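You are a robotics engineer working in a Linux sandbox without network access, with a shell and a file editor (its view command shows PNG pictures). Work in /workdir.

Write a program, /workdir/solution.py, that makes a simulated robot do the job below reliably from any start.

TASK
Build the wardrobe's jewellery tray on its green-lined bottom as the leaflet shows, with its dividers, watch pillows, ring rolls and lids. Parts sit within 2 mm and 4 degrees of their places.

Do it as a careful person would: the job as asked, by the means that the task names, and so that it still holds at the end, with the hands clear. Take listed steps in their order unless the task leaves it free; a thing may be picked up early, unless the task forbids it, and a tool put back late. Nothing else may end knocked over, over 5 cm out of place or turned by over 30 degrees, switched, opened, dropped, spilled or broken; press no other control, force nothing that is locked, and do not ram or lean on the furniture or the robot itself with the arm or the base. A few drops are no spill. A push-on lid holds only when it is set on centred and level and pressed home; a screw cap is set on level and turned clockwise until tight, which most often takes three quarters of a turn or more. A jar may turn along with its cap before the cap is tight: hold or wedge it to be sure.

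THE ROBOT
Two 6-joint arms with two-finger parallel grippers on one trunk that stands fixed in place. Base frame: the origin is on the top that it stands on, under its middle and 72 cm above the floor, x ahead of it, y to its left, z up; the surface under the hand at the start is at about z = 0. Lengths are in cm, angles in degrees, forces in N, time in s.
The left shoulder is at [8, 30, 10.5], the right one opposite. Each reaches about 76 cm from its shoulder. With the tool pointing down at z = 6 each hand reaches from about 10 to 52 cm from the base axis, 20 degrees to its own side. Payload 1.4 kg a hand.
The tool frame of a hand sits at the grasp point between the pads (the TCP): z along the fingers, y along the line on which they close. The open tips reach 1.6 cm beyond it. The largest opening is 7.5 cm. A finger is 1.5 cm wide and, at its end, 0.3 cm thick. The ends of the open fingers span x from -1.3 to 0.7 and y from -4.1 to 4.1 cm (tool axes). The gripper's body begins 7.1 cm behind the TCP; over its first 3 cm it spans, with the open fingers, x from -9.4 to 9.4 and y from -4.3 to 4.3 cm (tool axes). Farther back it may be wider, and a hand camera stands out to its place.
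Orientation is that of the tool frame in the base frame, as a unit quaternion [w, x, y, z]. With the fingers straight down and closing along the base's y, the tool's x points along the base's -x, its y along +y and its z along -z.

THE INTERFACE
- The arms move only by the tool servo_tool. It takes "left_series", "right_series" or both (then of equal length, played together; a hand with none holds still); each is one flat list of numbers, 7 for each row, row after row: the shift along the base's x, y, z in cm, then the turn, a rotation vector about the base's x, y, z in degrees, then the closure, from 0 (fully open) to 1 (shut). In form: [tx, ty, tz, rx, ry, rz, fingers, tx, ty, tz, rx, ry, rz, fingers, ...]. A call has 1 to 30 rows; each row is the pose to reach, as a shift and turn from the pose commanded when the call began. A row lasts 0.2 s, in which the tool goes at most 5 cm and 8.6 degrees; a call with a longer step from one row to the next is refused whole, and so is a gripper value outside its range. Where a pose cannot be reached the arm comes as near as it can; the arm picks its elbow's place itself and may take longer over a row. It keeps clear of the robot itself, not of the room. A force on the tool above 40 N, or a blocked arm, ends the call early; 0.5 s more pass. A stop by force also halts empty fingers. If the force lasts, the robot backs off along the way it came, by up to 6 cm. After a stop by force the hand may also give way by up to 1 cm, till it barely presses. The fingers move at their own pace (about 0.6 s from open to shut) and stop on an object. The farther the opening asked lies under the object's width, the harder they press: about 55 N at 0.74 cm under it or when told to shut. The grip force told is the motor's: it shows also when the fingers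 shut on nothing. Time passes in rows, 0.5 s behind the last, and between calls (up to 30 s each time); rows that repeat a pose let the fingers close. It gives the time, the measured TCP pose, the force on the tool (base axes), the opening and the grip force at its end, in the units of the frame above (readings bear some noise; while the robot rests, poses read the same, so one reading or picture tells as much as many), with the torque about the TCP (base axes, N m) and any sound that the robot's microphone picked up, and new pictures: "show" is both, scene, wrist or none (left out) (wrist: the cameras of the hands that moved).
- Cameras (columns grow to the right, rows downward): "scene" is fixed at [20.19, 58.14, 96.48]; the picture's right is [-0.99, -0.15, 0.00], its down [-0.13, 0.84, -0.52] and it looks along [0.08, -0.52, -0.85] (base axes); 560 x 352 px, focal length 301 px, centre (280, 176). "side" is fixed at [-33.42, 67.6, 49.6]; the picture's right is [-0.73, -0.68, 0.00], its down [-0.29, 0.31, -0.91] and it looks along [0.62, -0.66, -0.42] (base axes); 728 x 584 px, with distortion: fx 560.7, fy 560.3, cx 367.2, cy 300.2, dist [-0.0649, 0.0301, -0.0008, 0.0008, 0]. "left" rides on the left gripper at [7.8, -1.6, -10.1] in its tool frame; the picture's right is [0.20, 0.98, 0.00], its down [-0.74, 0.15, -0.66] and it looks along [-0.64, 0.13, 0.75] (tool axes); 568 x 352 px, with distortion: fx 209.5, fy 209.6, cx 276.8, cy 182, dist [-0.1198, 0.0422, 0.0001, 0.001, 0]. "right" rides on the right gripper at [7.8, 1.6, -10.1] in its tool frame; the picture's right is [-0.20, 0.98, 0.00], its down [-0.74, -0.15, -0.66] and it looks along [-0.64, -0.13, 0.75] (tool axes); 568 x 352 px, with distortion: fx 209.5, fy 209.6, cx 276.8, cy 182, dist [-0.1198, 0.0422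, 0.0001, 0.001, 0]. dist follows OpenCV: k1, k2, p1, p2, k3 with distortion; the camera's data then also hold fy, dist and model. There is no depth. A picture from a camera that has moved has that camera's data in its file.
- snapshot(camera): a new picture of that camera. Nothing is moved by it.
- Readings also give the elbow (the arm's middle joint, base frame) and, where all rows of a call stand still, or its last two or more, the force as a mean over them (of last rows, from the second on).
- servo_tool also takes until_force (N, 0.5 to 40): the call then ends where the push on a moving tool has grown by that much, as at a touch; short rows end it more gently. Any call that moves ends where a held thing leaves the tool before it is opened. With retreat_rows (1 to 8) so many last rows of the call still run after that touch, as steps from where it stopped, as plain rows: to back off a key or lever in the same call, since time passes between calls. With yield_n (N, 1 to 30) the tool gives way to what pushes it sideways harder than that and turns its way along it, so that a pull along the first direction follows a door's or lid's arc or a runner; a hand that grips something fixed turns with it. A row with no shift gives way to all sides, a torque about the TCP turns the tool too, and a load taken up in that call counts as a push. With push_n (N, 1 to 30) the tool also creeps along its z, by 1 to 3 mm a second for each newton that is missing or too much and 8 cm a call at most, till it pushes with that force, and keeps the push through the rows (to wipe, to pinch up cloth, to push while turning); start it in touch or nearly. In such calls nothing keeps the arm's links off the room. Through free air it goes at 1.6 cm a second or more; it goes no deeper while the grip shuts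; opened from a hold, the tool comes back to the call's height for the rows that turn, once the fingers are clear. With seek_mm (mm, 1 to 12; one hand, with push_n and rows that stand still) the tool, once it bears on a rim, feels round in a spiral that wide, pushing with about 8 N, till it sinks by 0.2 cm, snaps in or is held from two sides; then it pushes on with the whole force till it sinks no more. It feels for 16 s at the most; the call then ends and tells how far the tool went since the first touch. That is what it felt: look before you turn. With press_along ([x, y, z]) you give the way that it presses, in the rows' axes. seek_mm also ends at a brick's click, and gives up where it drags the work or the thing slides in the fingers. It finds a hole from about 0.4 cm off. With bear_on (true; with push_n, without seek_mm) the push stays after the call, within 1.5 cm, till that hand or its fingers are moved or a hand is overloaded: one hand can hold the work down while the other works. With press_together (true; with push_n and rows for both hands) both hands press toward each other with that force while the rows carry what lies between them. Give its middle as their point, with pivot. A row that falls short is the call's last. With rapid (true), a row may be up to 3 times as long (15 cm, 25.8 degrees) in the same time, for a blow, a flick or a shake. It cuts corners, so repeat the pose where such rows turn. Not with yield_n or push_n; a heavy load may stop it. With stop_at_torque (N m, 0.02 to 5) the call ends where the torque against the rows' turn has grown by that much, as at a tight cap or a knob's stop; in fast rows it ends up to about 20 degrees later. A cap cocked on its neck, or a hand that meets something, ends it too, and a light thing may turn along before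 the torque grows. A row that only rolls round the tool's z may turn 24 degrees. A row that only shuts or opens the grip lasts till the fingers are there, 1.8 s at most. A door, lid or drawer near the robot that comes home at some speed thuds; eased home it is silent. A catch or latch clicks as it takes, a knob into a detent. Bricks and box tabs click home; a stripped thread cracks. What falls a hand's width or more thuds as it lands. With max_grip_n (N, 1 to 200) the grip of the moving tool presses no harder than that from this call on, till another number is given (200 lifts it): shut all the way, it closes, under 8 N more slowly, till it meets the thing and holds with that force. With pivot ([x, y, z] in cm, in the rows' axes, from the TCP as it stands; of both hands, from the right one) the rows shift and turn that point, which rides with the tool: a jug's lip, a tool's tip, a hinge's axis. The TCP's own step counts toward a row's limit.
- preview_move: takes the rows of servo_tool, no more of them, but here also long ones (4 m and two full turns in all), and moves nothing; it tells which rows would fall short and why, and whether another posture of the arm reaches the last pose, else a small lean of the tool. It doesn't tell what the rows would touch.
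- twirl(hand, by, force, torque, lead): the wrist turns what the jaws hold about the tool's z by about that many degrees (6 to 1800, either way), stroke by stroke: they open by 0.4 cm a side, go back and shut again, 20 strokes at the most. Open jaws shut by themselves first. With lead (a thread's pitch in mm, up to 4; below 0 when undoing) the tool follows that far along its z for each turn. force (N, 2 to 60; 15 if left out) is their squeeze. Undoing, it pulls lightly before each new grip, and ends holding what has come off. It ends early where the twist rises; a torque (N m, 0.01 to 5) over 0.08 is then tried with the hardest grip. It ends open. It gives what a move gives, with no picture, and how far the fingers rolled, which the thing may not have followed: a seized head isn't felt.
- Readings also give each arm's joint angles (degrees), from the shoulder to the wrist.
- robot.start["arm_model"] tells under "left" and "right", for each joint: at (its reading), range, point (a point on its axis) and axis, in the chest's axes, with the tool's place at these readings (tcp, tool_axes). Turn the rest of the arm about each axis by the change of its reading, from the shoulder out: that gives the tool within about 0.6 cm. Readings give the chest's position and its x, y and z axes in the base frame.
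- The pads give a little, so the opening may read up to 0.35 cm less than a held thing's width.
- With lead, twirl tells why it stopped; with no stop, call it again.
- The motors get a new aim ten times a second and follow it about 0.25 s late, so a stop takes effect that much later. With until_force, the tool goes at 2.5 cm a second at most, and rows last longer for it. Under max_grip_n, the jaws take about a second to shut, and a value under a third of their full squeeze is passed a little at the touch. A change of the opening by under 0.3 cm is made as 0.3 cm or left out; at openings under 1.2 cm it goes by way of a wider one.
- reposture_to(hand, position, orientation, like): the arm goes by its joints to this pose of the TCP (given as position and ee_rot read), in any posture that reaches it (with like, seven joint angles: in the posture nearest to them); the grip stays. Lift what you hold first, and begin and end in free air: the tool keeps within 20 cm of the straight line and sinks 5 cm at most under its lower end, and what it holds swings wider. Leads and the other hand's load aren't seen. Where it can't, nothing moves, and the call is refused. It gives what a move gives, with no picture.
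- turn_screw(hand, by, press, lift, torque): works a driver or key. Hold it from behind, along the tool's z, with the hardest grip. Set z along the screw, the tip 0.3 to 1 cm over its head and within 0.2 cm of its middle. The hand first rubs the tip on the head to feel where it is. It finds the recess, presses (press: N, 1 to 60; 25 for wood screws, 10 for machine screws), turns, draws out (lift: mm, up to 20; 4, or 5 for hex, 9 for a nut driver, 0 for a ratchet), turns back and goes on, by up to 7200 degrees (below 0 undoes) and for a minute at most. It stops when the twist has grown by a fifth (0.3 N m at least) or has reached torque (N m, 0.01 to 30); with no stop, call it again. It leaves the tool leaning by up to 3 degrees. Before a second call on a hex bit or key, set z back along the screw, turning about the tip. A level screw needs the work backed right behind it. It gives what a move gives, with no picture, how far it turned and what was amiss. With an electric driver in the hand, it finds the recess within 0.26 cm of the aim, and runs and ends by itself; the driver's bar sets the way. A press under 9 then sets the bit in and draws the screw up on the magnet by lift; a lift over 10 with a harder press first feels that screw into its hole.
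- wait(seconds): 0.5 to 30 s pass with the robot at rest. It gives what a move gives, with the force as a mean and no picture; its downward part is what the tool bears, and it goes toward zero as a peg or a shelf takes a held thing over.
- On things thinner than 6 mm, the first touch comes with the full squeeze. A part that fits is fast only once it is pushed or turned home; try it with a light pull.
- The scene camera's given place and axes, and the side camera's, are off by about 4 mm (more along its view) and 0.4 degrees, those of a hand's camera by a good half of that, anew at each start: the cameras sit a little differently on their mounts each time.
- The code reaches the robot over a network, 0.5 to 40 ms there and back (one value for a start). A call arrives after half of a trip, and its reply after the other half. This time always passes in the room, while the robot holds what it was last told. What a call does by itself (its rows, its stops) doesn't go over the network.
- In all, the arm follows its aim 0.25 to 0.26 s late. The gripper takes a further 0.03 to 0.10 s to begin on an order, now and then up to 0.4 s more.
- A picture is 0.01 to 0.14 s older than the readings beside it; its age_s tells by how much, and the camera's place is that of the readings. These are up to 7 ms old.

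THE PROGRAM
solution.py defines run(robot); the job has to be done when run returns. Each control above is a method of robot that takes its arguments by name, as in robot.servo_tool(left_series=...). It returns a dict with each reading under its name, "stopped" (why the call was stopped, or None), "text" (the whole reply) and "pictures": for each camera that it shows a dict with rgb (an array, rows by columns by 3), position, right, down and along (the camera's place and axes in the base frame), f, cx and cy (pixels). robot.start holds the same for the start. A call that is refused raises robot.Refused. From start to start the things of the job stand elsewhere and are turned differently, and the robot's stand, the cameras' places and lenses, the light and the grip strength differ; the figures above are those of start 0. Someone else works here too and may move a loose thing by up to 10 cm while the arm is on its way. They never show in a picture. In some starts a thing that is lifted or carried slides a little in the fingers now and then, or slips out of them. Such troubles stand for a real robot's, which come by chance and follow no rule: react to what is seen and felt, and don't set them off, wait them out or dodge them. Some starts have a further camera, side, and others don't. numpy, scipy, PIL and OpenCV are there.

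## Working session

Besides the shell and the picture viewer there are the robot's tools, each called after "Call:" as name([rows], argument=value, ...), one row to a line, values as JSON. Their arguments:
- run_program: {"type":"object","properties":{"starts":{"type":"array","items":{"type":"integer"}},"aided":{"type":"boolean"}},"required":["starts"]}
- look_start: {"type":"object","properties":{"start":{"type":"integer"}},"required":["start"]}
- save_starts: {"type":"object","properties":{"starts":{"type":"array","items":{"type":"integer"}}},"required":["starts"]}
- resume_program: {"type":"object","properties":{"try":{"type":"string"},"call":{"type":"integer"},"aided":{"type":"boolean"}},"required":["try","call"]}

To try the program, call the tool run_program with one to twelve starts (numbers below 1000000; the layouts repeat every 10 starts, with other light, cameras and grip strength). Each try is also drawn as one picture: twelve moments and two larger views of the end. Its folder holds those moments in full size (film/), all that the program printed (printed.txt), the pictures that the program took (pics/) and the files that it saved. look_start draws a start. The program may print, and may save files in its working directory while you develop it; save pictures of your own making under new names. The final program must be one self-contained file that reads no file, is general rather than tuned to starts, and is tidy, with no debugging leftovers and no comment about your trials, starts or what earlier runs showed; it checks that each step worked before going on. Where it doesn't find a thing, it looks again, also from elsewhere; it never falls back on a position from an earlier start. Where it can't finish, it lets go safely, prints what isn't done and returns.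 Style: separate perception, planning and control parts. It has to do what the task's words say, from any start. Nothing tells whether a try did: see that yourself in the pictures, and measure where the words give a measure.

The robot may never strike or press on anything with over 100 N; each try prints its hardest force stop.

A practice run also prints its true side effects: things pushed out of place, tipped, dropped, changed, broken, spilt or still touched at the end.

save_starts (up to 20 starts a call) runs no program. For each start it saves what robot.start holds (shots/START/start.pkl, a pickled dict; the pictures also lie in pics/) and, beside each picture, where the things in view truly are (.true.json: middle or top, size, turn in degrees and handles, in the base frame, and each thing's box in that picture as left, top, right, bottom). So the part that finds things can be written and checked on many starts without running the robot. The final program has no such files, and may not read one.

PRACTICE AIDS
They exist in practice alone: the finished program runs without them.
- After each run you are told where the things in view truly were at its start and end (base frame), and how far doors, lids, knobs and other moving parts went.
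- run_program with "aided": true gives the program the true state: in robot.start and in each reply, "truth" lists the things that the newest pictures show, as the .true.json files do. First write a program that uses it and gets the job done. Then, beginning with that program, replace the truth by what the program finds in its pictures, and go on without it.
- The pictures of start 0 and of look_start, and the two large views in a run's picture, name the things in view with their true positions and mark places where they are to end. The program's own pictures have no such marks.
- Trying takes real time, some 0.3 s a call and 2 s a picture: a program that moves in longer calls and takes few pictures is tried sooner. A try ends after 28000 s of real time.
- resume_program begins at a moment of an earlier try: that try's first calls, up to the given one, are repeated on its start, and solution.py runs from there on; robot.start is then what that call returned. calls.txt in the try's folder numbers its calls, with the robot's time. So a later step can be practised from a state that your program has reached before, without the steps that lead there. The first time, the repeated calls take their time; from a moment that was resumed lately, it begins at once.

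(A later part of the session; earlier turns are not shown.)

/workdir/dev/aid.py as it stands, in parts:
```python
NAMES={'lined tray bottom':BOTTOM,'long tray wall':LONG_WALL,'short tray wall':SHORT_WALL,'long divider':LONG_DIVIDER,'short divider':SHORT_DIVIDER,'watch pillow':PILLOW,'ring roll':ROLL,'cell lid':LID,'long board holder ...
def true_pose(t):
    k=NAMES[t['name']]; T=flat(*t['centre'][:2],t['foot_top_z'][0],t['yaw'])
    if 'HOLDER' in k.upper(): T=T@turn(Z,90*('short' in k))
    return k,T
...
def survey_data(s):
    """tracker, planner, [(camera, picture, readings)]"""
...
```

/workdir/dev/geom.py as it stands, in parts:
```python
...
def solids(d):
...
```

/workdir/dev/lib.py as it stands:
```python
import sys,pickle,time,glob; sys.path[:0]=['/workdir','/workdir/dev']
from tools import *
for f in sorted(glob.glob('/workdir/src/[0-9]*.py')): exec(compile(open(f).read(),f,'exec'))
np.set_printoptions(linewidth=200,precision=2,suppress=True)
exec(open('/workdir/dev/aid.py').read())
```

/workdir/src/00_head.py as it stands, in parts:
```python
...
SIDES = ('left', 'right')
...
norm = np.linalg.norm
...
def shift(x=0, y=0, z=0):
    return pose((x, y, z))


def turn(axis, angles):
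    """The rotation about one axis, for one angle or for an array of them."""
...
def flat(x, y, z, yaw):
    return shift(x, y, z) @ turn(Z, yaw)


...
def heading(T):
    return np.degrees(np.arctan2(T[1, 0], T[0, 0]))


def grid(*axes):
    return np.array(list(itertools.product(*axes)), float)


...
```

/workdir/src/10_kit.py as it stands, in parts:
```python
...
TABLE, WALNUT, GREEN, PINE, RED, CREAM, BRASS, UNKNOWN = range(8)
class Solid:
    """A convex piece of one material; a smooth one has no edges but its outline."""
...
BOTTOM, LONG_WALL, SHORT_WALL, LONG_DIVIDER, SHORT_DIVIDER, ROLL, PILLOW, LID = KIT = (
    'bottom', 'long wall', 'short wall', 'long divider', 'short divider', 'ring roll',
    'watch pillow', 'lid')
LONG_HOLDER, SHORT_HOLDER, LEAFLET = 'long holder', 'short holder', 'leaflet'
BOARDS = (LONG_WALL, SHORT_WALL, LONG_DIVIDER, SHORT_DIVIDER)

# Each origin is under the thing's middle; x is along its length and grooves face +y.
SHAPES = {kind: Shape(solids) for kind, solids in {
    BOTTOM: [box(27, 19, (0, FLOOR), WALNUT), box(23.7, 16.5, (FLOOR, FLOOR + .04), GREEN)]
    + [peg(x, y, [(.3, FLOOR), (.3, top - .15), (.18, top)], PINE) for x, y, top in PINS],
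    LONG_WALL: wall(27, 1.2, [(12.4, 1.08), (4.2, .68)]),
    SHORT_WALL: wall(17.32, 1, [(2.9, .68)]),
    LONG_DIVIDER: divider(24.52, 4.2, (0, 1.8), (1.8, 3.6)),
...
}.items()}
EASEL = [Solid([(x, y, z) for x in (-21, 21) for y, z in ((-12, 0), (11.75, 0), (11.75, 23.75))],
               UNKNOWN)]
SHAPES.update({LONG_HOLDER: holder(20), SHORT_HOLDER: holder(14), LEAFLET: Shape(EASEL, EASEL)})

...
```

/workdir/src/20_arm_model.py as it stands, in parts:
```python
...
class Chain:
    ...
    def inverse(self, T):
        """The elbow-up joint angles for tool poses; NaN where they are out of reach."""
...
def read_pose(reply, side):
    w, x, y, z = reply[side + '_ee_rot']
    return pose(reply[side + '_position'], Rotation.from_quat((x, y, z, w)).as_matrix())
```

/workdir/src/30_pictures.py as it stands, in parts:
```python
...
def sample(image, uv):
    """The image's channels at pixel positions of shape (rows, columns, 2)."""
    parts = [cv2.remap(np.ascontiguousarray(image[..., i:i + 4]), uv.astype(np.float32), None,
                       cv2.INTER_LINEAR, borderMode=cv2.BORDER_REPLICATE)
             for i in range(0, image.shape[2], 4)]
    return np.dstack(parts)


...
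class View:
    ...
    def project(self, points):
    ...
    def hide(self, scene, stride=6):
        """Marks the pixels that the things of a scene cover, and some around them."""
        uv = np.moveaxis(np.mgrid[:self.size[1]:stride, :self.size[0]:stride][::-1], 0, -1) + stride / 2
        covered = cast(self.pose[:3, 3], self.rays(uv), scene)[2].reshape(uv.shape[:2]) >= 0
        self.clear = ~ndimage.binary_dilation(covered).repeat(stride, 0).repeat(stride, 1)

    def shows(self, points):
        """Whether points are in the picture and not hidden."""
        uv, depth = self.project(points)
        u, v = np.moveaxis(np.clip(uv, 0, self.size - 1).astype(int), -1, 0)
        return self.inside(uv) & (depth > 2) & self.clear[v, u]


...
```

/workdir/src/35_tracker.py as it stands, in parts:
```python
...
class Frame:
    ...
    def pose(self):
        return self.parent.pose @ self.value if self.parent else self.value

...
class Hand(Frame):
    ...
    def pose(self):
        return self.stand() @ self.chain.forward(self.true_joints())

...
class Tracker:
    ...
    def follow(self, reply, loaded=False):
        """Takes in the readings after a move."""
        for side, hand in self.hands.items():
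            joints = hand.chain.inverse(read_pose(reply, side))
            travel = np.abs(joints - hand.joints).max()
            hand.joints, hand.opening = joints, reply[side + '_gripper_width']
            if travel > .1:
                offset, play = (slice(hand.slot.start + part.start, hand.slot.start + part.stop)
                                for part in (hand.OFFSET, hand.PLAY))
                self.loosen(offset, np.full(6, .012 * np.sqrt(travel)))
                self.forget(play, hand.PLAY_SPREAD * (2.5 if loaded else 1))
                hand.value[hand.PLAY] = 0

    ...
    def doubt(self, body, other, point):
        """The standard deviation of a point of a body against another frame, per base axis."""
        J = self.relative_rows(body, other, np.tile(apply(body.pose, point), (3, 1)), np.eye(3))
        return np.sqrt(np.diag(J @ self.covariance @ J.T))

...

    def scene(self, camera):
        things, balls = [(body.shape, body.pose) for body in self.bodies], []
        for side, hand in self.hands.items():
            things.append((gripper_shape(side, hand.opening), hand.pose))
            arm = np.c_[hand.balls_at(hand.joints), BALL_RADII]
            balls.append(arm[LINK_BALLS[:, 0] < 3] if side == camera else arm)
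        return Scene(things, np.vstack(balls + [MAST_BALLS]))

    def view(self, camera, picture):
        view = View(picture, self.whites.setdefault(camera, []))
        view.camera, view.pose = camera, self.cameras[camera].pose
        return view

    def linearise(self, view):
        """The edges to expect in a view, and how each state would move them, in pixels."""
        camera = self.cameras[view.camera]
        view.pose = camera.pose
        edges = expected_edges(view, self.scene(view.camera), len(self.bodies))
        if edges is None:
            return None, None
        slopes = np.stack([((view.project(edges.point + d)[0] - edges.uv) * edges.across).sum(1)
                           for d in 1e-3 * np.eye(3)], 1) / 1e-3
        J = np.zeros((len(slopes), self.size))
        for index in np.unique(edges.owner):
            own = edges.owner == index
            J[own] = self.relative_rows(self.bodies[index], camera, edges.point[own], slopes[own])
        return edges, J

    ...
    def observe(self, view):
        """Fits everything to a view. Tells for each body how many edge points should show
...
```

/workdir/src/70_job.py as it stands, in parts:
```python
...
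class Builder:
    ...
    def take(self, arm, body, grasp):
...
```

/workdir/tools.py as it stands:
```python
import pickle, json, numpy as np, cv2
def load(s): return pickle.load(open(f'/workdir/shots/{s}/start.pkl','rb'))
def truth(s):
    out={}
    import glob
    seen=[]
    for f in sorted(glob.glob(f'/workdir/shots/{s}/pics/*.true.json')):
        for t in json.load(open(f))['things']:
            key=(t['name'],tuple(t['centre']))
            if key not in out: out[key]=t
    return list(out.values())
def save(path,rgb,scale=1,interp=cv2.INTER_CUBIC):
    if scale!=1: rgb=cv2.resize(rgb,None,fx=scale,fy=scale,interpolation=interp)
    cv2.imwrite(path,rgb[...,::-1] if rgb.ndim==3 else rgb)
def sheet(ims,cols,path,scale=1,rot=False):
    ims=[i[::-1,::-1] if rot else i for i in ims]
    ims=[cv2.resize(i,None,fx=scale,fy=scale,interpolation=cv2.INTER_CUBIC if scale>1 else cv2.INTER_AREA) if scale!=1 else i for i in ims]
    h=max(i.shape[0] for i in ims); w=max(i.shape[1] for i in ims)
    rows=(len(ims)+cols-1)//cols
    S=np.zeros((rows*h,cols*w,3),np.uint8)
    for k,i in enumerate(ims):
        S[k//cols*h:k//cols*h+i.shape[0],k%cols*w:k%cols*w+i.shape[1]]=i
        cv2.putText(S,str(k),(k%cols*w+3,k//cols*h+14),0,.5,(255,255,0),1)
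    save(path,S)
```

View /workdir/tmp/a.png

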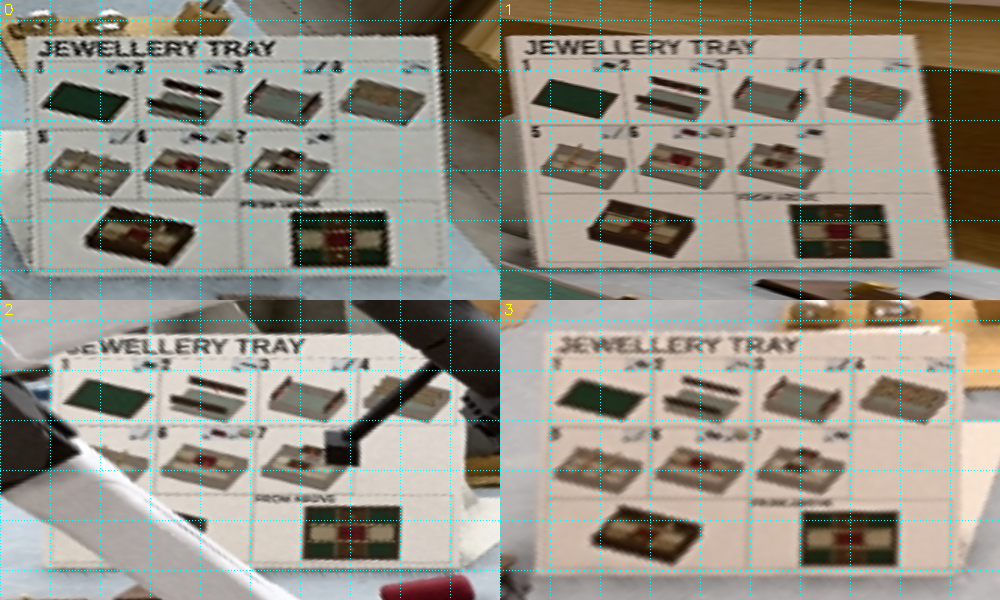

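```bash
cd /workdir; python - <<'EOF'
p='/workdir/src/10_kit.py'; s=open(p).read()
s=s.replace('''EASEL = [Solid([(x, y, z) for x in (-21, 21) for y, z in ((-12, 0), (11.75, 0), (11.75, 23.75))],
               UNKNOWN)]
''','''EASEL = [Solid([(x, y, z) for x in (-21, 21) for y, z in ((-11.75, 0), (11.75, 0), (8, 23.6),
                                                          (11.75, 23.6))], UNKNOWN)]
''')
open(p,'w').write(s)
p='/workdir/src/35_tracker.py'; s=open(p).read()
s=s.replace('''    def scene(self, camera):
        things, balls = [(body.shape, body.pose) for body in self.bodies], []
''','''    def scene(self, camera, bodies):
        """Some bodies, then the robot as it stands."""
        things, balls = [(body.shape, body.pose) for body in bodies], []
''')
s=s.replace('''        view.camera, view.pose = camera, self.cameras[camera].pose
        return view
''','''        view.camera, view.pose = camera, self.cameras[camera].pose
        view.stance = {side: (hand.joints, hand.opening) for side, hand in self.hands.items()}
        view.robot = self.scene(camera, ())
        return view
''')
s=s.replace("self.scene(view.camera), len","self.scene(view.camera, self.bodies), len")
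s=s.replace('''        for side, hand in self.hands.items():
            joints = hand.chain.inverse(read_pose(reply, side))
            travel = np.abs(joints - hand.joints).max()
            hand.joints, hand.opening = joints, reply[side + '_gripper_width']
''','''        self.assume({side: (hand.chain.inverse(read_pose(reply, side)), reply[side + '_gripper_width'])
                     for side, hand in self.hands.items()}, loaded)

    def stance(self):
        return {side: (hand.joints, hand.opening) for side, hand in self.hands.items()}

    def assume(self, stance, loaded=False):
        """Sets the joints and openings of both hands; each move adds doubt."""
        for side, hand in self.hands.items():
            travel = np.abs(stance[side][0] - hand.joints).max()
            hand.joints, hand.opening = stance[side]
''')
s=s.replace('''        view.stance = {side: (hand.joints, hand.opening) for side, hand in self.hands.items()}
        view.robot = self.scene(camera, ())
''','''        view.stance, view.robot = self.stance(), self.scene(camera, ())
''')
s+='''
    def review(self, views):
        """Fits everything to earlier views, those that show the most first."""
        now, supports = self.stance(), {}

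        def worth(view):
            self.assume(view.stance)
            edges = self.linearise(view)[0]
            return view.camera not in SIDES, 0 if edges is None else edges.worth.sum()

        kept = self.covariance.copy()
        order = sorted(views, key=worth, reverse=True)
        self.covariance = kept
        for view in order:
            self.assume(view.stance)
            supports[view] = self.observe(view)
            view.robot = self.scene(view.camera, ())
        self.assume(now)
        return supports
'''
open(p,'w').write(s)
EOF
cat > src/40_finder.py <<'EOF'


# ======================================================================================
# Perception: finding things anywhere on the table
# ======================================================================================

CELL = .5
CELLS = np.dstack(np.mgrid[-20:90:CELL, -95:95:CELL])
WOOD, LIGHT = [WALNUT, PINE, BRASS], [TABLE, CREAM]

# Points at one height in a thing's frame, the materials to be seen there and how much that counts.
Patch = namedtuple('Patch', 'z points materials weight')


def patch(z, x, y, materials, weight):
    """A patch from a middle and a size along each axis."""
    return Patch(round(z, 1), grid(*[middle + size * np.linspace(-.45, .45, min(7, 1 + int(size / .6)))
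                                     * (size >= .6) for middle, size in (x, y)]), materials, weight)


def block_patches(size, materials, base=0):
    """A block of some materials, with others around it."""
    length, width, height = size
    top, others = base + height - .3, [m for m in range(UNKNOWN) if m not in materials]
    return [patch(z, (x * length / 3, length / 3), (0, width - .4), materials, 1 / 6)
            for z in (top, base + .3 * height) for x in (-1, 0, 1)] \
        + [patch(top, (s * (length / 2 + 1.3), 1.3), (0, width), others, .25) for s in (-1, 1)] \
        + [patch(top, (0, length), (s * (width / 2 + 1.3), 1), others, .25) for s in (-1, 1)]


def holder_patches(length, board_length):
    """A wooden plate with the ends of its boards standing out."""
    return [patch(1, (x * length / 3, length / 3), (y * 7.5, 2), WOOD, .15) for x in (-1, 0, 1) for y in (-1, 1)] \
        + [patch(1, (s * (length / 2 - 1), 2), (0, 17), WOOD, .3) for s in (-1, 1)] \
        + [patch(.6, (0, length), (s * 10, 1.3), LIGHT, .25) for s in (-1, 1)] \
        + [patch(.6, (s * (board_length / 2 + 1.5), 1.3), (0, 17), LIGHT, .25) for s in (-1, 1)]


def leaflet_patches():
    """The three dark pictures on the sloping sheet, and blank paper beside them."""
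    dark = [WALNUT, GREEN, RED, PINE, BRASS]
    return [patch(z, (x, width), (z * .837 - 11.75, 2), materials, 1) for x, z, width, materials in (
        (-15.5, 17, 5, [GREEN]), (-10.3, 3.6, 7, dark), (10, 3.2, 9, dark), (0, 3.2, 7, LIGHT),
        (18, 3.2, 4, LIGHT), (-18.3, 3.2, 3, LIGHT), (15.3, 10, 8, LIGHT))]


def ways_to_rest(kind):
    """How a thing may rest, each as its pose over its footprint's middle and its patches."""
    size = SHAPES[kind].size
    if kind == LEAFLET:
        return [(np.eye(4), leaflet_patches())]
    if kind == BOTTOM:
        return [(shift(z=.2), block_patches((23.7, 16.5, 1.3), [GREEN]))]
    if kind == LID:
        return [(np.eye(4), block_patches((8.3, 4.95, 1.2), WOOD))]
    if kind in HELD_IN.values():
        return [(np.eye(4), holder_patches(size[X], 26 if kind == LONG_HOLDER else 17.3))]
    material = SHAPES[kind].solids[0].material
    materials = [PINE, BRASS] if material == PINE else [material]
    on_side = shift(z=size[Y] / 2) @ turn(X, 90) @ shift(z=-size[Z] / 2)
    return [(np.eye(4), block_patches(size, materials)),
            (on_side, block_patches(size[[X, Z, Y]], materials))]


class Chart:
    """What several views show of the room, on level grids."""

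    def __init__(self, views):
        self.views, self.levels = views, {}
        for view in views:
            view.hide(view.robot)

    def level(self, z):
        """The odds of each material in the cells at a height, with close and steep views
        counting most; all are low where no view shows the cell."""
        if z not in self.levels:
            points = np.dstack([CELLS, np.full(CELLS.shape[:2], z)])
            total = np.zeros(CELLS.shape[:2] + (UNKNOWN,))
            for view in self.views:
                rays = view.pose[:3, 3] - points
                weight = view.shows(points) * view.focal[0] * rays[..., Z] / (rays ** 2).sum(2)
                total += np.maximum(weight, 0)[..., None] \
                    * sample(view.materials, view.project(points)[0])[..., :UNKNOWN]
            self.levels[z] = ((total + .03) / (total.sum(2, keepdims=True) + .4)).astype(np.float32)
        return self.levels[z]

    def odds(self, z, materials):
        return self.level(z)[..., materials].sum(2)

    def matches(self, patches, count):
        """The best (score, pose) for a set of patches, no two of them alike."""
        first, span = patches[0], max(norm(p.points, axis=1).max() for p in patches)
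        stride = 1 if span < 16 else 2
        yaws = np.arange(0, 180 * stride, 4 if span > 8 else 7.5)
        cells = np.arange(CELLS[..., 0].size).reshape(CELLS.shape[:2])[::stride, ::stride].ravel()
        turns = turn(Z, yaws)[:, :2, :2]

        def offsets(points):
            steps = np.rint(points @ turns.transpose(0, 2, 1) / CELL).astype(int)
            return steps[..., 0] * CELLS.shape[1] + steps[..., 1]

        anchors = cells[self.odds(first.z, first.materials).ravel()[cells] > .25]
        cell = (anchors[:, None] - offsets(first.points.mean(0)[None])[:, 0]).ravel()
        way, score = np.tile(np.arange(len(yaws)), len(anchors)), np.zeros(len(cell))
        total = sum(p.weight for p in patches)
        for p in patches:
            seen = self.odds(p.z, p.materials).take(cell[:, None] + offsets(p.points)[way], mode='clip')
            score += p.weight / total * np.log(seen.mean(1) + .02)
            cell, way, score = (a[score > np.log(.3)] for a in (cell, way, score))
        places, found = CELLS.reshape(-1, 2).take(cell, 0, mode='clip'), []
        while len(score) and score.max() > np.log(.3) and len(found) < count:
            i = score.argmax()
            found.append((np.exp(score[i]), flat(*places[i], 0, yaws[way[i]])))
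            turned = np.abs((yaws[way] - yaws[way[i]] + 90) % 180 - 90)
            score[(norm(places - places[i], axis=1) < 3) & (turned < 25)] = -9
        return found
EOF
python - <<'EOF'
p='/workdir/src/10_kit.py'; s=open(p).read()
s=s.replace("BOARDS = (LONG_WALL, SHORT_WALL, LONG_DIVIDER, SHORT_DIVIDER)\n","""BOARDS = (LONG_WALL, SHORT_WALL, LONG_DIVIDER, SHORT_DIVIDER)
HELD_IN = dict(zip(BOARDS, (LONG_HOLDER, SHORT_HOLDER) * 2))
""")
open(p,'w').write(s)
EOF
cat > dev/t15.py <<'EOF'
exec(open('/workdir/dev/lib.py').read())
def err(kind,T,things):
    best=(99,0)
    for t in things:
        if NAMES.get(t['name'])==kind:
            G=true_pose(t)[1]; d=norm(np.array(t['centre'][:2])-T[:2,3]); a=abs((heading(G)-heading(T)+90)%180-90)
            best=min(best,(d,a))
    return best
for s in map(int,sys.argv[1:]):
    tr,pl,shots,things=survey_data(s); views=[]; t0=time.time()
    for c,p,r in shots: tr.follow(r); views.append(tr.view(c,p))
    ch=Chart(views); out=[]
    for kind in (BOTTOM,LEAFLET,ROLL,PILLOW,LID,LONG_HOLDER,SHORT_HOLDER,LONG_WALL):
        m=ch.matches(ways_to_rest(kind)[0][1],3)
        out.append(kind[:2]+kind.split()[-1][:2]+':'+','.join('%.2f(%.1f/%d)'%(sc,*err(kind,T,things)) for sc,T in m))
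    print(s,'%.0fs'%(time.time()-t0),*out)
    if len(sys.argv)==2:
        pal=np.array([(170,190,220),(90,50,20),(0,160,60),(240,190,60),(220,0,40),(255,255,230),(255,130,0)],np.float32)
        sheet([(ch.level(z)@pal).astype(np.uint8)[::-1,::-1] for z in (1.0,3.2)],2,'tmp/a.png',2.2)
EOF
python dev/t15.py 40 41 42 43 44 45 46 47 48 49; python dev/t15.py 43 >/dev/null
```

```text
40 7s bobo:0.94(1.3/0),0.82(2.5/0),0.79(1.6/28) lele:0.91(0.7/1),0.84(3.0/5),0.77(11.6/57) riro:0.89(0.3/5),0.85(0.8/0),0.77(0.7/25) wapi:0.84(0.8/5),0.81(0.9/1),0.80(0.4/32) lili:0.93(0.2/5),0.92(0.3/5),0.87(0.2/25) loho:0.86(1.5/3),0.80(4.4/3),0.75(1.6/7) shho:0.92(0.5/1),0.80(0.5/87),0.74(0.5/27) lowa:0.76(59.5/79),0.74(63.4/87),0.71(2.8/7)
41 7s bobo:0.90(0.7/0),0.81(2.9/0),0.79(1.5/28) lele:0.92(99.0/0),0.85(99.0/0),0.81(99.0/0) riro:0.87(1.8/0),0.82(1.6/11),0.79(1.6/18) wapi:0.77(0.9/9),0.75(0.9/39),0.75(0.9/20) lili:0.85(0.6/0),0.84(0.4/3),0.79(0.1/30) loho:0.86(1.2/3),0.79(1.9/3),0.75(63.6/1) shho:0.86(0.3/1),0.81(0.6/85),0.75(64.7/89) lowa:0.83(0.6/0),0.79(2.7/4),0.78(3.6/4)
42 8s bobo:0.94(0.4/3),0.80(0.4/25),0.80(0.4/31) lele:0.78(1.2/1),0.75(61.1/41),0.75(47.5/47) riro:0.84(0.7/3),0.84(1.3/5),0.77(0.9/26) wapi:0.80(0.7/6),0.79(1.3/19),0.79(1.3/11) lili:0.94(0.6/6),0.87(0.6/0),0.86(0.6/23) loho:0.84(0.5/1),0.74(0.6/27),0.73(2.5/7) shho:0.89(0.8/4),0.84(0.6/88),0.75(0.8/24) lowa:0.77(1.6/3),0.76(0.5/3),0.74(3.7/3)
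43 7s bobo:0.91(0.9/3),0.79(0.7/25),0.78(0.9/31) lele:0.93(1.9/2),0.86(1.2/6),0.75(2.4/2) riro:0.89(0.7/4),0.80(0.2/3),0.78(1.2/25) wapi:0.87(0.4/3),0.83(0.4/33),0.83(1.4/10) lili:0.89(0.6/4),0.86(1.1/7),0.83(0.8/22) loho:0.89(0.9/2),0.81(2.3/2),0.73(60.8/70) shho:0.89(0.7/3),0.78(0.5/87),0.76(60.5/59) lowa:0.80(0.3/2),0.76(3.5/2),0.75(55.2/70)
44 8s bobo:0.92(0.3/1),0.78(0.9/29),0.77(2.4/27) lele:0.87(0.5/2),0.72(2.8/6),0.69(3.6/9) riro:0.85(1.5/12),0.80(1.5/17),0.75(1.9/42) wapi:0.82(1.5/15),0.82(1.3/15),0.81(1.3/14) lili:0.85(1.1/4),0.85(1.1/0),0.81(1.1/30) loho:0.88(1.0/3),0.80(2.0/3),0.73(61.5/89) shho:0.79(0.7/88),0.77(0.9/0),0.72(0.9/64) lowa:0.78(1.0/3),0.77(0.7/3),0.76(4.2/5)
45 8s bobo:0.91(0.8/3),0.78(0.6/25),0.77(1.2/31) lele:0.83(0.6/7),0.73(2.5/4),0.72(26.9/84) riro:0.84(1.7/4),0.81(1.4/1),0.74(1.7/26) wapi:0.82(1.2/1),0.81(1.2/10),0.79(1.1/36) lili:0.87(1.1/4),0.83(1.2/2),0.82(1.1/34) loho:0.85(1.9/0),0.79(1.3/1),0.71(0.9/73) shho:0.83(1.0/2),0.76(65.8/30),0.75(65.8/70) lowa:0.72(0.4/1),0.70(58.8/59),0.68(3.3/5)
46 7s bobo:0.97(0.1/2),0.79(0.6/26),0.79(0.5/30) lele:0.82(1.1/2),0.77(28.9/66),0.76(2.2/6) riro:0.89(0.1/8),0.88(0.4/6),0.81(0.1/21) wapi:0.88(0.3/5),0.87(0.3/3),0.86(0.3/24) lili:0.94(0.3/2),0.90(0.2/2),0.85(0.3/28) loho:0.91(0.8/1),0.75(4.1/89),0.74(4.9/87) shho:0.91(0.4/2),0.78(1.0/86),0.75(61.4/46) lowa:0.79(0.3/1),0.74(1.0/3),0.71(3.3/7)
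47 7s bobo:0.97(0.7/1),0.80(1.6/27),0.79(1.8/27) lele:0.84(1.4/3),0.80(2.3/3),0.74(29.9/24) riro:0.94(0.8/1),0.84(0.3/5),0.83(0.3/28) wapi:0.86(0.4/10),0.84(0.4/8),0.83(0.4/19) lili:0.92(0.2/1),0.91(0.5/0),0.83(0.2/31) loho:0.91(0.4/0),0.81(2.8/1),0.77(3.2/1) shho:0.89(0.9/1),0.83(0.3/87),0.73(1.0/65) lowa:0.85(0.1/1),0.79(0.3/3),0.77(52.7/41)
48 8s bobo:0.96(0.5/2),0.79(0.6/30),0.79(0.9/26) lele:0.83(99.0/0),0.77(99.0/0),0.76(99.0/0) riro:0.89(0.4/0),0.85(0.1/1),0.81(0.4/29) wapi:0.87(0.2/1),0.84(0.2/28),0.82(0.2/31) lili:0.92(0.5/0),0.90(0.1/1),0.84(0.7/30) loho:0.90(0.4/2),0.74(3.4/6),0.73(0.9/26) shho:0.86(0.3/0),0.81(0.3/84),0.78(62.1/80) lowa:0.82(0.5/3),0.79(0.7/0),0.73(2.3/3)
49 7s bobo:0.90(0.7/2),0.78(0.5/30),0.77(1.5/30) lele:0.78(0.3/1),0.76(31.6/43),0.75(57.4/57) riro:0.90(1.1/8),0.84(0.8/9),0.82(1.1/21) wapi:0.89(0.7/1),0.86(1.6/3),0.86(0.7/28) lili:0.81(0.5/13),0.81(1.2/17),0.79(0.9/7) loho:0.83(1.9/1),0.77(1.7/1),0.75(1.2/89) shho:0.86(0.7/2),0.76(0.2/90),0.72(69.4/82) lowa:0.78(3.4/2),0.73(6.4/2),0.71(99.0/0)
```

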